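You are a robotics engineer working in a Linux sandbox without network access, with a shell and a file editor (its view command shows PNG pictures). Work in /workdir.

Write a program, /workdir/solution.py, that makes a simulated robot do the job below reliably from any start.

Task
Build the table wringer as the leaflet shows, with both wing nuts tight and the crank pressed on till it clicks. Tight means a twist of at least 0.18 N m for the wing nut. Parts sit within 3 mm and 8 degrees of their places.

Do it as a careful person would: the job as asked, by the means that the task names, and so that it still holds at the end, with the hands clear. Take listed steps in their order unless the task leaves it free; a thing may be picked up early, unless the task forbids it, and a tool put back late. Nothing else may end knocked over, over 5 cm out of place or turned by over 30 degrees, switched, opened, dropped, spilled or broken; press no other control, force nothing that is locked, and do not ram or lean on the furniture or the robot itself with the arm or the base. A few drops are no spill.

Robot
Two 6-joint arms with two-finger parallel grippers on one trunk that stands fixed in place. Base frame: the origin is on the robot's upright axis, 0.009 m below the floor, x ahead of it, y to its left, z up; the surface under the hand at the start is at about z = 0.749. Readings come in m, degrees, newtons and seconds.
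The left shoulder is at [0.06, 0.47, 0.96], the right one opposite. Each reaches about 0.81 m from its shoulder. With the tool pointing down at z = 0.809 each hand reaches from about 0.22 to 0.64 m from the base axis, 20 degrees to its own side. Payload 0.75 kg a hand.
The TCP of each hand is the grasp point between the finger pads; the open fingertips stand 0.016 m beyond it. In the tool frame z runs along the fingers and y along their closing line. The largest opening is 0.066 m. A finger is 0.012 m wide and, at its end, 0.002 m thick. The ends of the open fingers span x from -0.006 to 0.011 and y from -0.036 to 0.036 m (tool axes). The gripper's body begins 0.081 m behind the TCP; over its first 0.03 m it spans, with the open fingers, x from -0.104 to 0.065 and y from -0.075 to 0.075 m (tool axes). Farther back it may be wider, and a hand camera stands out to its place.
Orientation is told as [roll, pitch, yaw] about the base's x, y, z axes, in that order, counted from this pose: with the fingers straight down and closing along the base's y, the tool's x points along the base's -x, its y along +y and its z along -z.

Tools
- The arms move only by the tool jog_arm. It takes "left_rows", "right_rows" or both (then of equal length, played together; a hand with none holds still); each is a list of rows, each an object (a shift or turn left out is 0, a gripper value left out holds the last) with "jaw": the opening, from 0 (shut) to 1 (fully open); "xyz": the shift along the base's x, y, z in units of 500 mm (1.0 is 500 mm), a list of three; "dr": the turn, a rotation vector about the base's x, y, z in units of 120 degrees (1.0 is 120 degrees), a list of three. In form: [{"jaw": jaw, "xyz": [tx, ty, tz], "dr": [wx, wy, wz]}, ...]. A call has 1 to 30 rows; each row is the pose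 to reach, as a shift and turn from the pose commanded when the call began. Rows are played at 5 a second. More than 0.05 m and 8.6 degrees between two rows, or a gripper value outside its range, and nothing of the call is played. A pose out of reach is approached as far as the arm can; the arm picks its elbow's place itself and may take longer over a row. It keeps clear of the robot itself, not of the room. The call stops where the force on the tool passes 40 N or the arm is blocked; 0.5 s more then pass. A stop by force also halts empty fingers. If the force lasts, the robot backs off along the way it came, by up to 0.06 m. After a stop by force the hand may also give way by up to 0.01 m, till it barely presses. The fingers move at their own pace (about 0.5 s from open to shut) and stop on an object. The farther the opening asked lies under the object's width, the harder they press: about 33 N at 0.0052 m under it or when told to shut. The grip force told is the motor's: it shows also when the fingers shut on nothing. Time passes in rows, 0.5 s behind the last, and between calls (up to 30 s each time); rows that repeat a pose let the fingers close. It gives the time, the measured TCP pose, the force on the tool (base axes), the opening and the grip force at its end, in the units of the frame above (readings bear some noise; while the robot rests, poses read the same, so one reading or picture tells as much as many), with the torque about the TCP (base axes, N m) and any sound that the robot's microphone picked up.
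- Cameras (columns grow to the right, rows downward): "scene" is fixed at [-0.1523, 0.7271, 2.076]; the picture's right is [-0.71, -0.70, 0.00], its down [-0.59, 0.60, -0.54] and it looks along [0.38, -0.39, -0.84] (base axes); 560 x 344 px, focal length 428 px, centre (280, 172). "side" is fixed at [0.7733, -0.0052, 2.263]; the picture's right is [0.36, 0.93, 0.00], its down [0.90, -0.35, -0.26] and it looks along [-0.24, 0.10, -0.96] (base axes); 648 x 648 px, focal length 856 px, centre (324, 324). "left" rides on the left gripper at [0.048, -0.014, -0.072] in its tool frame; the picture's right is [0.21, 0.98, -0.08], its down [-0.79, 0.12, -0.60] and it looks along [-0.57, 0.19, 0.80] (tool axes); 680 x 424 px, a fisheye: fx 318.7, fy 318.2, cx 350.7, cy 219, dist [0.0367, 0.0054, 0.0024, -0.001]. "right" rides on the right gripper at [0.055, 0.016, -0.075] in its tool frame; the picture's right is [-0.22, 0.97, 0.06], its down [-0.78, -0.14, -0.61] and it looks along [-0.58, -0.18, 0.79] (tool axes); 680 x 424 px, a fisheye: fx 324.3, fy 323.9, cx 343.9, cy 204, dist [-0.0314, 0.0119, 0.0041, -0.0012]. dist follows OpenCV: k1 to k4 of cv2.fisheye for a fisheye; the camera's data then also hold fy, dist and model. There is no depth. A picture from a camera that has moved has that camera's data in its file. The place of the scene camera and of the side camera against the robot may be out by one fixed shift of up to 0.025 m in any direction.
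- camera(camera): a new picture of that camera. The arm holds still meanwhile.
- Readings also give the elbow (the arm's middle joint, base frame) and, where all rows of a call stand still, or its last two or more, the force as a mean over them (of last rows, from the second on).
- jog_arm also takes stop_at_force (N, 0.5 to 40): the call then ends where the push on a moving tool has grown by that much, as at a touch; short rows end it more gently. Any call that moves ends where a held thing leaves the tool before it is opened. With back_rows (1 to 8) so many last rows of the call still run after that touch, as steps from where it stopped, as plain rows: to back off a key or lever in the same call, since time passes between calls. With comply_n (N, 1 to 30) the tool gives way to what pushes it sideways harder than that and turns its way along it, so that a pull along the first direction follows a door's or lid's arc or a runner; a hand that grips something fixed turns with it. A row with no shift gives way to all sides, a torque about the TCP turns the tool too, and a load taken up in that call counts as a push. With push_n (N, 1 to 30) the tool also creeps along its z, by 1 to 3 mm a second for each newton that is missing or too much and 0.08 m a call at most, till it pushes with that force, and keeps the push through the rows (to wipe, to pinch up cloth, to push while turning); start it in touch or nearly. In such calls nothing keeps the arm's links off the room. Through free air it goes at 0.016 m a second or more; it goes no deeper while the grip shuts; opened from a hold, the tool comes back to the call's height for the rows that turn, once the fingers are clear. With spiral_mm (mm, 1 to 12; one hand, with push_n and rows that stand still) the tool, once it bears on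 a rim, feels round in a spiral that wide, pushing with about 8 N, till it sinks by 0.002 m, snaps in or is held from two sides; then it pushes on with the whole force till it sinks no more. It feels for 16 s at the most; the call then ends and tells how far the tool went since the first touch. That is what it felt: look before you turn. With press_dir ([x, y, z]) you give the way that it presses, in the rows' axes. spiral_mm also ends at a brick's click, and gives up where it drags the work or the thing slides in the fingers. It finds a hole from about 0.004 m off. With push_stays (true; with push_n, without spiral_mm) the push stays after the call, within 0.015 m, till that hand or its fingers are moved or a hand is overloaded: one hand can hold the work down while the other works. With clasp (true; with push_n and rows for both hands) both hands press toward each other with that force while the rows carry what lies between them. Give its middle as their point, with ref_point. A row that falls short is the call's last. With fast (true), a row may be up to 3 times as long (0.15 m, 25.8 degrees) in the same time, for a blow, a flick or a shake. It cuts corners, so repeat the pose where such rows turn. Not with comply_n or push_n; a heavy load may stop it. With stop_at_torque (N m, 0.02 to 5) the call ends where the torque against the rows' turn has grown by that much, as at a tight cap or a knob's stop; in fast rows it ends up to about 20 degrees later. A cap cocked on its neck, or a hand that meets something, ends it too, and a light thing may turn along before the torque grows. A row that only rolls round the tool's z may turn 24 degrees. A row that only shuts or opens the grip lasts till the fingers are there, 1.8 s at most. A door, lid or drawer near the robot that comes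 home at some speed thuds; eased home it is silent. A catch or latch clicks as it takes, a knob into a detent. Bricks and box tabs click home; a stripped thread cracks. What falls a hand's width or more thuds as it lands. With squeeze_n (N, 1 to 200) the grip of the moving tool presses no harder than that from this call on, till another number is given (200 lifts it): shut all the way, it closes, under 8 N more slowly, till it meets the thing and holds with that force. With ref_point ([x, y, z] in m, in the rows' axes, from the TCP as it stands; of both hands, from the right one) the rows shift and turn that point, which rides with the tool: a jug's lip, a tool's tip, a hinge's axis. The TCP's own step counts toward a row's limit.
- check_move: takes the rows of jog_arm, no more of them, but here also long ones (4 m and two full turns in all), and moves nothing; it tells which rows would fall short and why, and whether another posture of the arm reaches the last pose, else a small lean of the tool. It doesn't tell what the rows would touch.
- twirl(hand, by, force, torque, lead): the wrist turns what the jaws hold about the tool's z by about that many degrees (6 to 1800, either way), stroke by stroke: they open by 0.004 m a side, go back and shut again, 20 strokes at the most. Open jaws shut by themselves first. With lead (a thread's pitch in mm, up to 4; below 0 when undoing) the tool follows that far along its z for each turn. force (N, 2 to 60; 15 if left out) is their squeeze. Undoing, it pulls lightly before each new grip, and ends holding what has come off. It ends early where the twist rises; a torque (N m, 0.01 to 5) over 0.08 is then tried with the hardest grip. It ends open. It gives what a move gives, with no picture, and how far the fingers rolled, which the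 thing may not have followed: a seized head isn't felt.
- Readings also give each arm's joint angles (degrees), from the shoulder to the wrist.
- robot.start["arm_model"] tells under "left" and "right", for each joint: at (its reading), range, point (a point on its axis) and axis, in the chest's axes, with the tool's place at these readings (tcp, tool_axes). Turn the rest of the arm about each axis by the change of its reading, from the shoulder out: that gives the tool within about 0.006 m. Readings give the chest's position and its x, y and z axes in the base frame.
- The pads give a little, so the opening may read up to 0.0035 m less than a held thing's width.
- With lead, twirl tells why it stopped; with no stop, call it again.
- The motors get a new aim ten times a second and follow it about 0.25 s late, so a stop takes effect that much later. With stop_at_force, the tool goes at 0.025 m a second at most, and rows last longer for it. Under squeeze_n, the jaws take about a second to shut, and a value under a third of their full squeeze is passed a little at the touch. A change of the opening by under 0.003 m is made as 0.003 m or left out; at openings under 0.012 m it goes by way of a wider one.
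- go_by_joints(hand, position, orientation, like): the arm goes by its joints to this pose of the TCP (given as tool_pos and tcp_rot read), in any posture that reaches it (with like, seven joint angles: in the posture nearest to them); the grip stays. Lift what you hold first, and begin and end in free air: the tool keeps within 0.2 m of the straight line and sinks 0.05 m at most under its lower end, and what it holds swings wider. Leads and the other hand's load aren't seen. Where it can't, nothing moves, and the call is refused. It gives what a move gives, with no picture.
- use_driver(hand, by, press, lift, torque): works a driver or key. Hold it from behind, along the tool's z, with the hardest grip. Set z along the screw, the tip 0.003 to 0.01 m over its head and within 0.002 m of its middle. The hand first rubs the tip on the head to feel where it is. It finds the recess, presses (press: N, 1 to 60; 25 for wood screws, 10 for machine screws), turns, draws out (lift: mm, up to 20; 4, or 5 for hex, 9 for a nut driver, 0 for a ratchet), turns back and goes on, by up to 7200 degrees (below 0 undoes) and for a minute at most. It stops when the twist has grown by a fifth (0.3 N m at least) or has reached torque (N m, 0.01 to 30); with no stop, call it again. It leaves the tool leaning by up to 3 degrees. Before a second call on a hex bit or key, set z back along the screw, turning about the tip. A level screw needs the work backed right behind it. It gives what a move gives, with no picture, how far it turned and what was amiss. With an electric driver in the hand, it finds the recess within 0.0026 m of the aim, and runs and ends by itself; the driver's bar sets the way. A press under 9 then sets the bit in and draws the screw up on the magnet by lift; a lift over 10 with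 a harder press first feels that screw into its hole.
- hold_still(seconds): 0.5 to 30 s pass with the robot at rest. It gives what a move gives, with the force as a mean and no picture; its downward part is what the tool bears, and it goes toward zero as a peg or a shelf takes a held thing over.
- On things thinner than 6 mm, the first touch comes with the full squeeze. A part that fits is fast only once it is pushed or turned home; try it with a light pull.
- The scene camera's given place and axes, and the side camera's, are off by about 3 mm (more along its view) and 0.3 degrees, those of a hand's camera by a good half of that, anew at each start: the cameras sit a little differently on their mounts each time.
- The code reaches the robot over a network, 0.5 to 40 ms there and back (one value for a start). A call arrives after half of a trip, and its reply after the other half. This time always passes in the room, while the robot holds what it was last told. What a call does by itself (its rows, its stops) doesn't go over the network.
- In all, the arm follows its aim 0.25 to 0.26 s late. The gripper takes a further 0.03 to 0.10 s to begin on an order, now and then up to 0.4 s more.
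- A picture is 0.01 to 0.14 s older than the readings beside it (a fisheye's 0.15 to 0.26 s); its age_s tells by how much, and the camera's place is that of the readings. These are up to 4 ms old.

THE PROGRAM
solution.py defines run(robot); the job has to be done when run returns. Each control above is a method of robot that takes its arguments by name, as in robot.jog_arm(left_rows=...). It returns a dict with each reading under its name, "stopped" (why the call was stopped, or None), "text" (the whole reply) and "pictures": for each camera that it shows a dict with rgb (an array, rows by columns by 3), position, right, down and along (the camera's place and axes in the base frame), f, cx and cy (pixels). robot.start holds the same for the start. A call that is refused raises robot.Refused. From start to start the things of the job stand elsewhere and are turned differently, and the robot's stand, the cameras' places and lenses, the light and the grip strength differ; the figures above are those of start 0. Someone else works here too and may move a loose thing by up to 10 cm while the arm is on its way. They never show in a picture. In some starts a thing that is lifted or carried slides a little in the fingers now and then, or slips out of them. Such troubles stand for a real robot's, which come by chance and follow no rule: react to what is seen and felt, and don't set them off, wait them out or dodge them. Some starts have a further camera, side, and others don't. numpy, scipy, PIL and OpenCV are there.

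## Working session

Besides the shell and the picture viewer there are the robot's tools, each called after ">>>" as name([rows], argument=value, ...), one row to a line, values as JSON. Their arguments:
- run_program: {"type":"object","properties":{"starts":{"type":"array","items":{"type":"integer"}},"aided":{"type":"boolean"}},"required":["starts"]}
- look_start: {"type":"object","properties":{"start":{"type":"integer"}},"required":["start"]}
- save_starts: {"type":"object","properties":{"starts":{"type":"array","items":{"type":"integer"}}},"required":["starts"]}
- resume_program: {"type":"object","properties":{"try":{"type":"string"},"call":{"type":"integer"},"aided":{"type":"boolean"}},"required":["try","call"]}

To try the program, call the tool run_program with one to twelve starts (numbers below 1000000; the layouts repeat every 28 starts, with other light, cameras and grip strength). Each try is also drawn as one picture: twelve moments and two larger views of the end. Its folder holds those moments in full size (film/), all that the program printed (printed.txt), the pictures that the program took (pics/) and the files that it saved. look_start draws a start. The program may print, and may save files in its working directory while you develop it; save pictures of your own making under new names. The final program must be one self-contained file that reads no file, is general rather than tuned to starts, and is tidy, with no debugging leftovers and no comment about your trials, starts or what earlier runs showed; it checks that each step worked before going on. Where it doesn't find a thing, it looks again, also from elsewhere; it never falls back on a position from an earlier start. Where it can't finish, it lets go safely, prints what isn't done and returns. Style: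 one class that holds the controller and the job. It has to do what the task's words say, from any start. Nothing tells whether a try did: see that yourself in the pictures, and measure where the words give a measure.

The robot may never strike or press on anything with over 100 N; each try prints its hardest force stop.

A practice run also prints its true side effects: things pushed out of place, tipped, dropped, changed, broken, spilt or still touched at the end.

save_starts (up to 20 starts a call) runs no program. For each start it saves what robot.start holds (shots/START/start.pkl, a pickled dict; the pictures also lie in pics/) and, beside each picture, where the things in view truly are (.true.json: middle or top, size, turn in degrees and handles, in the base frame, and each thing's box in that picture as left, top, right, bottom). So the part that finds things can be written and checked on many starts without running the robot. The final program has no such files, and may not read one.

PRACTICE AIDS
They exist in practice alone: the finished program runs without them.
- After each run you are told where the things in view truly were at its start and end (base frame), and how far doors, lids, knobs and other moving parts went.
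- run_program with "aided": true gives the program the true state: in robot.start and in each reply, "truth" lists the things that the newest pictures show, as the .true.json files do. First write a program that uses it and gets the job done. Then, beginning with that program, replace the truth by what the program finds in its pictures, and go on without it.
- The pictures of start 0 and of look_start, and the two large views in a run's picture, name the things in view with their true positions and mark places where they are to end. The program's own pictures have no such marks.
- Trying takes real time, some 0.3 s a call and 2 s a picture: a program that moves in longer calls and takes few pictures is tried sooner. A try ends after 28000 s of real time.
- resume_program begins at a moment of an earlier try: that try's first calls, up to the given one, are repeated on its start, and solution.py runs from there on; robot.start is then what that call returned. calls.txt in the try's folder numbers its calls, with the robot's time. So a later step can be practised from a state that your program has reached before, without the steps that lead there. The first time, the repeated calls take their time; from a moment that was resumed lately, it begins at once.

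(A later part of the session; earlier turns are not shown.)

```bash
cd /workdir; cat src/h_look.py
```

```text
    # ------------------------------------------------------------ looking

    def snap(self, arm):
        """Takes a picture once the arm is at rest; the camera's place tells where it has got to."""
        time.sleep(0.25)
        picture = self.robot.camera(camera=arm.name)["pictures"][arm.name]
        lens, camera = camera_of(picture)
        arm.joints = postures(arm.name, camera @ inv(arm.mount))
        arm.tool = biased(arm.name, arm.bias, arm.joints)
        return Record(hand=arm.name, lens=lens, joints=arm.joints, rgb=picture["rgb"], width=arm.width)

    def develop(self, view):
        arm = self.arms[view.hand]
        view.mount, view.blurred = arm.lens_shift @ arm.mount, {}
        view.pose = biased(arm.name, arm.bias, view.joints) @ view.mount
        view.light = blur((view.rgb / np.float32(255)) ** 2.2, 0.7)
        view.odds = paint_odds(view.rgb, arm.tint)
        view.clear = clear_field(view.lens, view.rgb.shape[:2], view.mount, view.width)
        return view

    def look(self, arm):
        return self.develop(self.snap(arm))

    def tune_camera(self, arm, views):
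        """Learns a camera's colour cast, and its true place from the open fingers in its view."""
        arm.tint = table_tint([view.rgb for view in views])
        for view in views[:4]:
            self.develop(view)
            view.pose, view.clear = view.mount, np.ones_like(view.clear)
        prior = expect(shape(finger_solids(views[0].width / MM), 1.0), SAME, (2, 2, 2, 0.1, 0.1, 0.1))
        arm.lens_shift = shift(*-fit(views[:4], prior, (), hunt(views[0], prior)).pose[:3, 3])

    def survey(self):
        """Views of the whole table from high up."""
        views = []
        for arm in self.arms.values():
            taken = []
            for outlook in OUTLOOKS:
                self.go_aloft(arm, outlook)
                taken.append(self.snap(arm))
            self.go_aloft(arm, PARKED)
            if arm.tint is None:
                self.tune_camera(arm, taken)
            views += map(self.develop, taken)
        return views

    def inspect(self, spot, distance=0.2, ignoring=(), away_from=(), hands=HANDS):
        """A view of a spot from about a distance, from elsewhere than the given views."""
        ground, blocking, options = self.ground(), self.bodies(*ignoring), []
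        way, slope, roll, far = np.reshape(np.meshgrid(
            np.arange(0, 360, 30), (12, 32, 52), np.arange(0, 360, 45), (1, 1.35, 1.8)), (4, -1))
        cameras = shift(*spot) @ rz(way) @ ry(slope) @ shift(z=distance * far) @ DOWN @ rz(roll)
        eyes = cameras[:, :3, 3]
        hidden = sum(cast_all([(form, shift(*-spot - aside) @ pose) for form, pose in blocking],
                              unit(eyes - spot))[0] < 1 for aside in SPOT_CORNERS)
        again = sum(np.exp(-8 * norm(unit(eyes - spot) - unit(view.pose[:3, 3] - spot)) ** 2)
                    for view in away_from)
        for arm in (self.arms[hand] for hand in hands):
            tools = cameras @ rx(-12) @ inv(arm.mount)
            clear = headroom(ground, apply_each(tools, finger_points(OPEN)))[:, 3] > 0.015
            cost = (effort(arm, tools, OPEN, ground, 0) + 4 * far + 2 * hidden + 6 * again + np.abs(slope - 25) / 20
                    + np.where(clear, norm(solve(arm, tools) - arm.joints) / 60, np.inf))
            options.append((cost.min() + 2 * (arm is not self.busy), arm, tools[cost.argmin()]))
        cost, arm, tool = min(options, key=lambda option: option[0])
        if np.isinf(cost):
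            raise Setback("no camera can get to see it")
        self.travel(arm, tool, OPEN)
        return self.look(arm)

    def sight(self, view, kind, pose, anchor, reaches=(6, 3, 2)):
        """A list with the sighting of a thing on the table, if the view shows it well."""
        prior = expect(kind.form, pose, (25, 25, 25, 4, 4, 4), view.pose, view.pose[:3, 3])
        found = fit([view], prior, reaches=reaches)
        self.trace("sight", view, Record(kind=kind, pose=pose), found) if kind.name == "crank" else 0
        if found.score < 0.33 or found.count < 600 * kind.form.radius:
            return []
        seen = inv(view.pose) @ found.pose @ inv(lie_of(kind, pose))
        seen[:3, 3] /= self.scale
        play = np.diag(np.repeat([MM, np.radians(0.2)], 3) ** 2)
        if kind.name == "crank":   # it tells a place, but hardly a direction
            swing = np.hstack([np.cross(seen[:3, 3], np.eye(3)), np.eye(3)]) * np.radians(6)
            play += swing.T @ swing
        weights = np.linalg.inv(np.linalg.cholesky(np.linalg.inv(found.firmness) + play))
        return [Record(hand=view.hand, joints=view.joints, mount=view.mount, seen=seen, weights=weights,
                       anchor=anchor, pose=found.pose, worth=found.score ** 3 * found.count)]

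    def recalibrate(self, views=()):
        start = [*self.arms["left"].bias, *self.arms["right"].bias, self.table / MM, self.scale * 100]
        x, self.frame.pose, self.residuals = adjust(self.sightings, start)
        self.arms["left"].bias, self.arms["right"].bias = x[:22].reshape(2, 11)
        self.table, self.scale = x[22] * MM, x[23] / 100
        for view in views:
            view.pose = biased(view.hand, self.arms[view.hand].bias, view.joints) @ view.mount

    def find_frame(self, views):
        self.frame = Record(kind=make_kinds(1.0)["frame"])
        spots = grid(0.015, self.table).reshape(-1, 3)
        rough = []
        for view in views:
            guess = sweep([view], self.frame.kind.form, np.eye(4), spots, range(0, 180, 10), 1)[0]
            if guess.score > 0.4:
                rough += self.sight(view, self.frame.kind, guess.pose, None, (25, 15, 10, 6, 3, 2))
        anchor = level(max(rough, key=lambda item: item.worth).pose, self.table)
        for item in rough:
            item.anchor = anchor
            if item.pose[:3, 0] @ anchor[:3, 0] < 0:
                item.seen, item.pose = item.seen @ rz(180), item.pose @ rz(180)
        self.sightings = [item for item in rough if norm(gap(item.pose, anchor) * [3, 3, 3, 1, 1, 1]) < 0.35]
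        for _ in range(2):
            self.recalibrate(views)
            self.frame.kind = make_kinds(self.scale)["frame"]
            self.sightings = []
            for view in views:
                prior = expect(self.frame.kind.form, self.frame.pose, (4, 4, 4, 1.2, 1.2, 0.8), view.pose, view.pose[:3, 3])
                self.sightings += self.sight(view, self.frame.kind, stepped(prior, hunt(view, prior)), self.frame.pose)
        self.recalibrate(views)

    def bodies(self, *without):
        return [(thing.kind.form, thing.pose) for thing in self.things
                if thing.pose is not None and not any(thing is other for other in without)]

    def named(self, name):
        return [thing for thing in self.things if thing.kind.name == name]

    def search_large(self, views, thing, lies=1):
        """The finds of a large thing in the views, the likeliest first."""
        kind, grey = self.kinds[thing.kind.name], self.named("grey roller")[0]
        spots = grid(np.clip(kind.form.radius / 12, 0.005, 0.015), self.table)
        spots, yaws, sizes = spots[within(spots, self.plot, 0)], np.arange(0, kind.period, 5), [kind]
        for other in self.things:
            if other is not thing and other.pose is not None and other.kind.name != "rest":
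                spots = spots[berth(spots, corners_of(other)) > 0.012]
        if kind.name == "cream roller":   # its long end is told apart later
            sizes = [Record(**{**vars(kind), "form": shape(roller_solids("cream", 156), self.scale, 4)})]
        if kind.name == "cream roller" and thing.last_seen is None:   # it shares the grey one's rest
            beside = [(x, side * y, 0) for x in (-8, 0, 8) for y in range(56, 113, 4) for side in SIDES]
            spots = apply(level(grey.pose, self.table), np.array(beside) * self.scale * MM)
            yaws = heading(grey.pose[:3, 0]) + np.arange(-24, 25, 2)
        if kind.name == "leaflet":
            spots, yaws = spots[spots[:, 0] > self.plot[0, 3]], np.arange(-110, -69, 5)
            sizes = [make_kinds(scale)["leaflet"] for scale in (0.92, 0.98, 1.04)]
        finds = [found for size in sizes for lie in size.lies[:lies]
                 for found in find_large(views, size, lie, spots, yaws, self.bodies(thing))]
        return sorted(finds, key=lambda found: -found.score)

    def search_small(self, views, lies=1):
        """Looks closely at the busiest spots in the views until no small part is missing."""
        small = [thing for thing in self.things if thing.kind.small and not thing.placed]
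        kinds, close = [kind for kind in self.kinds.values() if kind.small], []
        if all(thing.pose is not None for thing in small):
            return
        spots = busy_spots(views, grid(0.005, self.table), self.plot, self.bodies())
        spots = spots[np.min([norm((spots - place)[:, :2]) for place in SHOULDER.values()], 0) < 0.76]
        spots = list(spots[:4 + 2 * sum(thing.pose is None for thing in small)])
        while spots and any(thing.pose is None for thing in small):
            spot = spots.pop(0)
            if any(berth(spot, corners_of(t)) < 0.006 for t in small if t.pose is not None):
                continue
            showing = [view for view in close if norm(view.pose[:3, 3] - spot) < 0.27
                       and unhidden(view, spot + 2.5 * SPOT_CORNERS, self.bodies(*small))[1].all()]
            close.append(showing[-1] if showing else self.inspect(spot))
            finds = identify(close[-1], kinds, lies, spot, self.bodies())[:1]
            if finds and 0.085 < finds[0].score < 0.17:
                close.append(self.inspect(spot, 0.15, away_from=close[-1:]))
                finds += identify(close[-1], kinds, lies, spot, self.bodies())[:1]
            for found in sorted(finds, key=lambda found: -found.score)[:1]:
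                same = [thing for thing in small if thing.kind is found.kind]
                away = [0 if t.pose is None else norm(middle(t) - middle(found)) for t in same]
                if np.mean([f.score for f in finds]) > 0.125 and min(away, default=1) < 0.13:
                    same[np.argmin(away)].pose = found.pose

    def tell_ends(self, thing, views):
        """Settles which way round a long thing lies, looking at its ends if need be."""
        kind, others = thing.kind, self.bodies(thing)
        views = best_views(views, kind.form, thing.pose, others, 6)
        shown = sum((marks_shown(view, kind, thing.pose, others) for view in views), np.zeros((2, 2)))
        for end in (*SIDES, *SIDES, None):
            lead = np.subtract(*shown[0] / (shown[1] + 5))
            if end is None or shown[1].min() > 20 and abs(lead) > 0.2:
                break
            views.append(self.inspect(apply(thing.pose, [end * 0.14, 0, kind.marks.centre[2]]),
                                      ignoring=[thing], away_from=views[-2:]))
            shown += marks_shown(views[-1], kind, thing.pose, others)
        thing.pose = thing.pose @ rz(180 * (lead < 0))

    def map_table(self):
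        """Finds the frame, calibrates the arms on it, and finds the table and all else on it."""
        views = self.survey()
        self.find_frame(views)
        self.kinds = make_kinds(self.scale)
        self.capped_frame = shape(frame_solids() + bar_solids(POST_TOP), self.scale, 4)
        self.things = [self.frame] + [Record(kind=kind, pose=None, end=1, placed=False, seated=False, grudges=0, failures=0, last_seen=None)
                                      for kind in list(self.kinds.values())[1:] for _ in range(kind.count)]
        self.plot = find_table(views, self.frame.pose[:3, 3], self.table)
        for arm in self.arms.values():
            arm.tint = tint_within([view for view in views if view.hand == arm.name], self.plot)
        views = [self.develop(view) for view in views]
        for name, least in (("leaflet", -1), ("bar", 0.65), ("grey roller", 0.65), ("cream roller", 0.4),
                            ("pan", 0.65), ("crank", 0.65)):
            thing = self.named(name)[0]
            for found in self.search_large(views, thing)[:1]:
                if found.score > least:
                    thing.kind, thing.pose = (found if name == "leaflet" else thing).kind, found.pose
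                else:
                    self.confirm_large(views, thing)
            if thing.pose is None and "roller" in name:
                raise Setback(f"the {name} is nowhere to be seen")
            if name == "cream roller":
                grey = level(self.named("grey roller")[0].pose, self.table)
                aside = np.copysign(36 * self.scale * MM, (inv(grey) @ thing.pose)[1, 3])
                self.named("rest")[0].pose = grey @ shift(y=aside)
        for drum in find_clutter(views, grid(0.01, self.table), self.plot, self.bodies()):
            if all(berth(middle(drum), apply(pose, form.corners)) > 0.04 for form, pose in self.bodies()):
                self.things.append(drum)
        self.study_crank(views)
        for lies in (1, 2):
            self.search_small(views, lies)
        for thing in self.things:
            if thing.pose is not None and thing.kind.marks:
                self.tell_ends(thing, views)
        return True

    def study_crank(self, survey):
        """Calibrates the right arm, which may be far from the frame, by looking round the crank."""
        crank, views = self.named("crank")[0], []
        if crank.pose is None:
            return
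        kind, others, lie = crank.kind, self.bodies(crank), lie_of(crank.kind, crank.pose)
        anchor, spots = level(crank.pose @ inv(lie), self.table), grid(0.005, self.table)
        spots, yaws = spots[norm(spots - anchor[:3, 3]) < 0.05], heading(anchor[:3, 0]) + np.arange(-9, 10, 3)
        with suppress(Setback):
            for _ in range(7):
                views.append(self.inspect(middle(crank), 0.2, [crank], views, ["right"]))
                finds = find_large(views[-1:], kind, lie, spots, yaws, others)
                for found in sorted(finds, key=lambda found: -found.score)[:1]:
                    self.sightings[:0] = self.sight(views[-1], kind, found.pose, anchor)
        self.recalibrate(survey + views)
        for found in find_large(views[-2:] or survey, kind, lie, spots, yaws, others)[:1]:
            crank.pose = found.pose

    def confirm_large(self, views, thing):
        """Looks more closely at the places where the views may show a large thing."""
        for guess in self.search_large(views, thing, 2)[:4]:
            view = self.inspect(middle(guess), 0.2 + thing.kind.form.radius / 2)
            for found in self.search_large([view], thing, 2)[:1]:
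                if found.score > 0.6:
                    thing.pose = found.pose
                    return [view]
        return []

    def search_again(self, thing):
        """Looks for a lost part round its last place, and then all over the table."""
        views = []
        for wide in (False, False, True) if thing.last_seen is not None else (True,):
            views = self.survey() if wide else [self.inspect(thing.last_seen, 0.32, away_from=views)]
            if thing.kind.small:
                self.search_small(views, 4)
            else:
                views += self.confirm_large(views, thing)
            if thing.pose is not None:
                if thing.kind.marks:
                    self.tell_ends(thing, views)
                return
        raise Setback("it is nowhere to be seen")

    def lose(self, thing):
        thing.last_seen, thing.pose = np.append(middle(thing)[:2], self.table), None
        thing.grudges, thing.placed = 0, False

    def see_lying(self, view, thing, afresh):
        """Updates where a part lies from a view close over it."""
        kind, others = thing.kind, self.bodies(thing)
        slack = ((4, 7) if kind.small else (7, 3)) if afresh else (2, 2)
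        finds = [track(view, lying(kind, thing.pose, *slack), others, 600)]
        if afresh and kind.small:
            spot = np.append(middle(thing)[:2], self.table)
            for guess in identify(view, [kind], 4 if finds[0].score < 0.22 else 1, spot, others)[:1]:
                if norm(gap(nearest_twin(kind, guess.pose, finds[0].pose), finds[0].pose)) > 0.004:
                    finds.append(fit([view], lying(kind, guess.pose, 2, 4), others, reaches=(3, 2)))
        found = max(finds, key=lambda found: (found.score + found.weakest) * (6 + max(found.pose[2, :3] @ thing.pose[2, :3], 0)))
        self.trace("lying", view, thing, found)
        if found.score < 0.14 or found.weakest < 0.08:
            self.lose(thing)
            raise Setback("it is not where it was")
        thing.pose = nearest_twin(kind, found.pose, thing.pose)

    def see_frame(self, view, millimetres=3, degrees=1):
        """Where the frame is for the arm that took a view, with that arm's small errors."""
        bar = [thing for thing in self.named("bar") if thing.seated]
        form = self.capped_frame if bar else self.frame.kind.form
        prior = expect(form, self.frame.pose, (millimetres, millimetres, 2, 0.5, 0.5, degrees))
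        found = track(view, prior, self.bodies(self.frame, *bar), 300 if millimetres < 4 else 1500)
        self.trace("frame", view, self.frame, found)
        strayed = norm(gap(found.pose, self.frame.pose) * [1, 1, 0, 0, 0, 0.1]) > 0.008
        if found.score < 0.15 and found.count > 40 or strayed and millimetres < 4 and view.hand == "left":
            self.frame_astray = True
            raise Setback("the frame is not where it was")
        return found.pose

    def find_frame_again(self):
        """Looks for the frame from farther off; the parts that are in it have moved along."""
        frame, views, spots = self.frame, [], grid(0.01, self.table)
        wringer = [frame, *(thing for thing in self.things if thing.kind.name in STAGES and thing.placed)]
        spots = spots[norm(spots - frame.pose[:3, 3]) < 0.16]
        for _ in range(3):
            views.append(self.inspect(middle(frame), 0.3, wringer, views, ["left"]))
            finds = find_large(views[-1:], frame.kind, SAME, spots, heading(frame.pose[:3, 0]) + np.arange(-60, 61, 5),
                               self.bodies(*wringer))
            finds = [track(views[-1], lying(frame.kind, guess.pose, 6, 2), self.bodies(*wringer))
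                     for guess in (frame, *finds)]
            found = max(finds, key=lambda found: found.score)
            self.trace("again", views[-1], frame, found)
            if found.score > 0.22:
                motion, self.frame_astray = level(found.pose, self.table) @ inv(frame.pose), False
                for thing in wringer:
                    thing.pose = motion @ thing.pose
                return
        raise Setback("the frame is nowhere to be seen")

    def see_load(self, arm, view):
        """Updates how a part sits in the fingers, where it may have slid."""
        thing, tips = arm.load, arm.tool @ TIP
        slack = np.array([2.5, 0.5, 2.5, 4 if thing.kind.name in ("pan", "crank") else 1.2,
                          6 if thing.kind.small else 3, 1.5])
        slips = (-0.009, 0, 0.009)
        if thing.kind.name == "pan" and abs(arm.hold[0, 0]) > 0.7:   # its ends are out of view
            slack[0], slips = 0.3, (0,)
        finds = [track(view, expect(thing.kind.form, arm.tool @ shift(x) @ arm.hold, slack * more, tips, tips[:3, 3]),
                       self.bodies(thing), 800)
                 for x, more in ((0, 1), *((x, (1.3, 1, 2, 1, 1.5, 1)) for x in slips))]
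        found = max(finds, key=lambda found: (found.score + found.weakest) * (1 + 0.25 * (found is finds[0])))
        self.trace("load", view, thing, found)
        if found.score < 0.13:
            raise Setback("it has slipped in the fingers")
        thing.pose, arm.hold = found.pose, inv(arm.tool) @ found.pose
```

```bash
cd /workdir; cat src/k_fasten.py src/l_job.py src/m_run.py
```

```text
    # ------------------------------------------------------------ nuts and crank

    def turn(self, arm, nut, grip, *angles, free=False):
        """Rolls the tool clockwise about a nut's axis; gives the twist that it then exerts."""
        self.line(arm, *nut @ rz(-np.array(angles, float)) @ grip, pace=0.07, free=free)
        return -read_tool(self.reply, arm.name)[:3, 2] @ self.reply[arm.name + "_moment"]

    def start_nut(self, arm, seat):
        """Turns a nut, held by the tips of its wings, onto its stud until it bears a pull."""
        lined_up, entry, _ = np.array(STAGES["wing nut"]) * self.scale * MM
        seats = seat @ rz(np.arange(0, 360, 5))
        seat = seats[np.abs(solve(arm, self.frame.pose @ seats @ inv(arm.hold))[:, 5] + 155).argmin()]
        for aside in SIDESTEPS:
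            aim = shift(*aside) @ seat
            self.travel(arm, self.frame.pose @ shift(z=lined_up + 0.012) @ aim @ inv(arm.hold))
            base = self.line_up(arm, shift(z=lined_up) @ aim)
            pressed, grip = base @ shift(z=entry - 0.008) @ aim, inv(arm.hold)
            angles = np.arange(0, 311, 10)
            free = leeway(solve(arm, shift(z=0.012) @ pressed @ rz(-angles) @ grip)) > -3
            most = angles[np.cumprod(free) > 0].max(initial=0)
            if most < 240:
                raise Setback("it sits askew in the fingers")
            self.lower(arm, base, aim, entry + 0.002, entry - 0.008, pace=0.004)
            self.turn(arm, pressed, grip, most / 3, most * 2 / 3, most)
            resting = arm.tool
            self.line(arm, shift(z=0.01) @ resting, pace=0.006, free=False)
            base = self.see_frame(self.check_load(arm))
            self.trace("pulltest %.1f" % (gap(arm.tool, resting)[2] * 1e3), None, arm.load, misfit("wing nut", inv(base) @ arm.load.pose, shift(z=entry) @ seat))
            if gap(arm.load.pose, base @ seat)[2] < entry + 0.001:
                self.line(arm, resting, pace=0.006, free=False)
                return self.leave_at(arm, shift(z=THREAD) @ self.frame.pose @ seat)
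        raise Setback("its thread does not catch")

    def tighten(self, nut):
        """Runs a nut down by its boss; where that slips, the fingers' edges drive its wings."""
        arm, opening = self.arms["left"], nut.kind.grips[0].opening
        seat, grip = seat_of("wing nut", nut.end, self.scale), shift(z=0.0095) @ DOWN @ inv(TIP)
        height = max(gap(nut.pose, self.frame.pose @ seat)[2], 0)
        seat = seat @ rz(solve(arm, self.frame.pose @ seat @ grip)[5])   # its angles are the wrist's
        self.travel(arm, shift(z=height + 0.03) @ self.frame.pose @ seat @ grip, opening)
        view = self.look(arm)
        seat = self.see_frame(view) @ seat
        seat = level(seat, seat[2, 3])
        found = max((track(view, expect(nut.kind.form, seat @ shift(z=height) @ rz(yaw), (1, 1, 2, 0.3, 0.3, 8)),
                           self.bodies(nut), 300) for yaw in range(0, 180, 20)), key=lambda f: f.score)
        self.trace("nut", view, nut, found)
        if found.score < 0.2:
            self.lose(nut)
            raise Setback("it is not on its stud")
        roll, twist = wrap(heading(seat[:3, 0]) - heading(found.pose[:3, 0]) + 150, 180) - 60, 0
        self.turn(arm, seat @ shift(z=height + 0.03), grip, roll, free=True)
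        for _ in range(22):
            axis = seat @ shift(z=height)
            self.turn(arm, axis, grip, (arm.joints[5] + roll) / 2, roll, free=True)
            self.settle(arm, axis @ rz(-roll) @ grip, 2, 1)
            self.set_jaws(arm, 0)
            self.trace("boss w%.1f" % (arm.width * 1e3), None, nut, gap(arm.tool, seat @ rz(-roll) @ grip))
            if not 0.008 <= arm.width < 0.02:
                raise Setback("the fingers missed its boss")
            twist = 0
            while twist < TIGHT and roll < (60 if twist < SNUG else 152):
                roll += 45 if twist < SNUG else 8
                twist = max(twist, self.turn(arm, axis, grip, roll))
                self.trace("twist %.2f" % twist, None, nut, gap(arm.tool, axis @ rz(-roll) @ grip))
            self.set_jaws(arm, opening)
            nut.pose = axis @ rz(90 - roll + 38 * (twist >= TIGHT))
            if twist >= TIGHT:
                break
            roll -= 180 if twist < SNUG else 195
            height = max(height - PITCH / 2, 0)
        self.withdraw(arm, back=0.04)
        if twist < TIGHT:
            raise Setback("it does not get tight")
        return True

    def feel_for_shaft(self, arm, base, seat):
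        """Rubs the hub lightly across the shaft's end, this way and that, until it has slid on."""
        def place():
            return gap(inv(base) @ arm.tool @ arm.hold, seat)[:3]

        centre, offset, drag, idle = np.zeros(2), np.zeros(2), 1.0, 0
        for way in rz(152 * np.arange(45))[:, :2, 0]:
            before, reach = place(), min(0.5 + 0.7 * idle, 3 + 0.1 * idle) * MM
            self.trace("feel %.1f d%.1f" % (reach * 1e3, drag), None, arm.load, gap(inv(base) @ arm.tool @ arm.hold, seat))
            pose = base @ shift(before[0], *(centre + offset + reach * way)) @ seat @ inv(arm.hold)
            force = [-2.5 - 0.12 * idle - 1.5 * (before[0] < 15 * MM), *(min(drag, idle / 2) * way)]
            if idle > np.interp(before[0] / MM, [3, 7, 9], [-1, 3, 20]) or self.push(arm, pose, base[:3, :3] @ force, 6):
                break
            lag, idle = centre + reach * way - place()[1:], idle + 1
            offset, drag = offset + 0.15 * lag, np.clip(drag + 0.15 * lag @ way / MM, 0, 2.5)
            if before[0] - place()[0] > MM and place()[0] < 20 * MM * self.scale:
                centre, offset, idle = centre + min(0.1 + 0.2 * idle, 0.7) * (place()[1:] - centre), offset / 2, 0
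        return place()[0] < 8 * MM

    def slip_crank_on(self, arm, seat):
        """Slides the crank's hub onto the shaft, up to its catch."""
        self.snapped, base = False, self.frame.pose
        lined_up, entry, _ = np.array(STAGES["crank"]) * self.scale * MM
        self.travel(arm, base @ shift(lined_up, 0, 0.015) @ seat @ inv(arm.hold))
        for _ in range(3):
            for ahead in (22, 16, 12, 8, 4, 0):   # small steps, from which the joints' sag is learnt
                self.line(arm, base @ shift(entry + ahead * MM) @ seat @ inv(arm.hold), pace=0.006, free=ahead > 0)
                if ahead in (22, 12):
                    base = self.see_frame(self.check_load(arm), 2, 0.5)
            if self.feel_for_shaft(arm, base, seat) and self.check_load(arm) and self.feel_for_shaft(arm, base, seat):
                depth = gap(inv(base) @ arm.tool @ arm.hold, seat)[0]
                self.ease_off_crank(arm, -base[:3, 0])
                self.expect_rollers(min(depth - 2 * MM, 0))
                return self.leave_at(arm, self.frame.pose @ shift(depth) @ seat_of("crank", 1, self.scale))
            self.line(arm, shift(*base[:3, 0] * 0.03) @ arm.tool, pace=0.008)
        raise Setback("it does not go on")

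    def ease_off_crank(self, arm, inward):
        """Lets go with a finger braking the hub, so that the handle sinks without shaking it off."""
        resting, width, side = arm.tool, arm.width, np.copysign(1, -arm.tool[2, 1])
        self.set_jaws(arm, 0, 4)
        for room in (0.002, 0.004, 0.006):
            self.push(arm, resting @ shift(y=side * room), 7 * side * resting[:3, 1] + inward)
            self.set_jaws(arm, width + 2 * room)
            self.trace("feel open", None, arm.load, gap(arm.tool, resting))
        self.push(arm, resting, inward, 50)
        self.trace("feel eased", None, arm.load, gap(arm.tool, resting))

    def press_crank(self, crank):
        """Sees to it that the crank has clicked home, and that the rollers are back in place."""
        if not self.snapped:
            error, hub = self.seat_error(crank), HUB_END * self.scale * MM
            start, goal = hub + error[0], (125 * self.scale + 61) * MM
            if start > goal + MM:
                self.prod(1, start, goal, 80.5, droop=0.022 * max(error[4], 0))
            self.clamp_crank(crank)
        self.persist(self.centre_rollers)   # pushed to their stop, they leave it no room to click
        if not self.snapped:
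            raise Setback("it does not click home")
        return True

    def clamp_crank(self, crank):
        """Squeezes the crank's hub towards the cheek, with the inner finger holding the shaft."""
        arm, paths = self.arms["left"], clamp_paths(self.scale)
        easiest = effort(arm, self.frame.pose @ paths, OPEN, self.surroundings(), 0).max(1).argmin()
        side, path = SIDES[easiest], paths[easiest]
        self.travel(arm, self.frame.pose @ path[0], OPEN)
        base = self.see_frame(self.look(arm))
        for tool in base @ path[1:4]:
            self.line(arm, tool, pace=0.005)
        for tool, lean in zip(base @ path[4:], (0, 2.5, 2)):   # it feels its way along the cheek
            astride = not self.push(arm, tool, lean * base[:3, 0], 6) and norm(gap(arm.tool, tool)[:2]) < 0.007
            self.trace("clamp at", None, crank, gap(inv(base) @ arm.tool, inv(base) @ tool))
            if not astride:
                break
        else:
            self.push(arm, base @ path[-1], base[:3, :3] @ [0, 6 * side, -24])
            self.set_jaws(arm, 0)
            self.trace("clamp shut %.1f" % (arm.width * 1e3), None, crank, gap(inv(base) @ arm.tool, path[-1]))
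            if not self.snapped:   # let go at once, the catch would throw the crank off
                self.set_jaws(arm, 0, 2)
            self.set_jaws(arm, OPEN)
            self.push(arm, tool, base[:3, 0])
            self.expect_rollers(-5 * MM)
        self.push(arm, base @ path[5], base[:3, 0] * astride, 6)
        self.line(arm, *base @ path[[3, 0]], pace=0.01)
        if not astride:
            raise Setback("the fingers do not get astride its hub")

    def expect_rollers(self, offset):
        """Notes how far along the rollers have slid together, and with them a crank that is on."""
        for thing in self.things:
            name = thing.kind.name
            if name in ("cream roller", "grey roller", "crank") and thing.placed:
                thing.pose = self.frame.pose @ shift(offset) @ seat_of(name, 1, self.scale)

    def centre_rollers(self):
        """Tells whether the rollers sit; if not, pushes the worse one back by its shaft's end."""
        offs = [self.seat_error(self.named(name)[0])[0] for name in ("cream roller", "grey roller")]
        upper = np.abs(offs).argmax()
        if abs(offs[upper]) < 1.4 * MM or abs(np.mean(offs)) < 0.6 * MM:
            return True
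        end, left = np.sign(offs[upper]), 0.9 * (offs[upper] - np.mean(offs))
        x = (HUB_END if end > 0 and not upper else 156) * self.scale * MM
        self.prod(end, x + abs(offs[upper]), x + end * left, 80.5 + 40 * upper)
        self.expect_rollers(0.2 * np.mean(offs))
        return False

    def prod(self, end, start, goal, height, droop=0.0):
        """Pushes what stands out at an end of the wringer from one x to another, by the fingertips."""
        arm, way = self.arms["left"], np.array([-end, 0, 0])
        tools = rz(90 - 90 * end) @ shift(goal, 0, height * self.scale * MM) @ PRODS
        ahead = shift(end * (start - goal), 0, -droop)
        ends = self.frame.pose @ np.array([SAME, shift(*-way * 0.016) @ ahead])[:, None] @ tools
        ground = self.surroundings(*self.named("crank") * int(height > 100))
        costs = effort(arm, ends, 0, ground, 0).max(0) - 3 * tools[:, :3, 2] @ way
        if np.isinf(costs.min()):
            raise Setback("no finger can reach its end")
        tool = tools[costs.argmin()]
        self.travel(arm, ends[1, costs.argmin()] @ shift(z=-0.06), OPEN)
        base = self.see_frame(self.look(arm), 2, 0.5)
        self.set_jaws(arm, 0)
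        for back in (0.016, 0.01, 0.006, 0.003, 0):
            self.line(arm, base @ ahead @ shift(*-way * back) @ tool, pace=0.006, free=back > 0.004)
        self.shove(arm, base @ tool, base[:3, :3] @ way, 24)
        self.trace("prod %.1f" % ((start - goal) * 1e3), None, self.frame, gap(inv(base) @ arm.tool, tool))
        clear = base @ ahead @ shift(*-way * 0.008) @ tool
        self.line(arm, clear, clear @ shift(z=-0.06), pace=0.012)

    # ------------------------------------------------------------ the job

    def persist(self, step, *args, tries=20):
        """Repeats a step until it tells that it is done, getting over setbacks on the way."""
        why = "it takes too many attempts"
        for _ in range(tries):
            try:
                if self.frame_astray:
                    self.find_frame_again()
                if step(*args):
                    return
            except (Setback, self.robot.Refused) as setback:
                why = str(setback)
                self.trace("setback", None, None, why)
                self.recover()
        raise Setback(why)

    def clear_away(self, thing):
        leg = self.next_leg(thing)
        if leg.stop is None or norm((leg.stop - thing.pose)[:3, 3]) > 0.012:
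            self.advance(thing, leg)
        return leg.lifts

    def draw_frame_near(self):
        """Slides the frame towards where the left hand can work on it upright, clearing its way."""
        pulls = self.next_pulls()[1]
        self.swept = [self.frame.pose, *(pose for pull in pulls for pose in pull.poses)]
        for thing in self.in_the_way():
            with suppress(Setback):
                self.persist(self.clear_away, thing, tries=4)
        self.swept = []
        if pulls:
            self.pull_frame(pulls[0])
            self.trace("pulled", None, self.frame, gap(self.frame.pose, pulls[0].poses[-1]))
        return not pulls

    def check_seat(self, thing):
        error = self.seat_error(thing)
        for _ in range(4):
            if "roller" in thing.kind.name and abs(error[0]) > 1.3 * MM and error[2] < 3 * MM:
                self.slide_roller(thing, -error[0])
                error = self.seat_error(thing)
        return sits(thing.kind, error)

    def fit_part(self, name, end):
        """Takes a part one step on; tells whether it is then fast in its place."""
        thing = min((thing for thing in self.named(name) if not thing.seated),
                    key=lambda thing: (not thing.placed, thing.failures // 2))
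        thing.end, thing.failures = end, thing.failures + 1
        if not thing.placed:
            self.advance(thing, self.next_leg(thing))
        if thing.placed:
            finish = {"wing nut": self.tighten, "crank": self.press_crank}.get(name, self.check_seat)
            thing.placed = thing.seated = finish(thing)
        thing.failures -= 1
        return thing.seated

    def build(self):
        steps = [("finding the parts", self.map_table), ("placing the frame", self.draw_frame_near),
                 ("measuring the frame", self.study_frame)]
        kinds = make_kinds(1.0)
        steps += [(name, self.fit_part, name, end) for name in STAGES for end in SIDES[:kinds[name].count]]
        try:
            while steps:
                self.trace("step", None, None, steps[0])
                self.persist(*steps[0][1:])
                steps.pop(0)
            print("The wringer is built.")
        except Setback as setback:
            print(f"Stopped at {steps[0][0]}: {setback}. Not done:", ", ".join(step[0] for step in steps))
        with suppress(Setback):
            self.persist(self.park, tries=3)

    def park(self):
        self.take_turn(None)
        return True


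def run(robot):
    WringerJob(robot).build()
```

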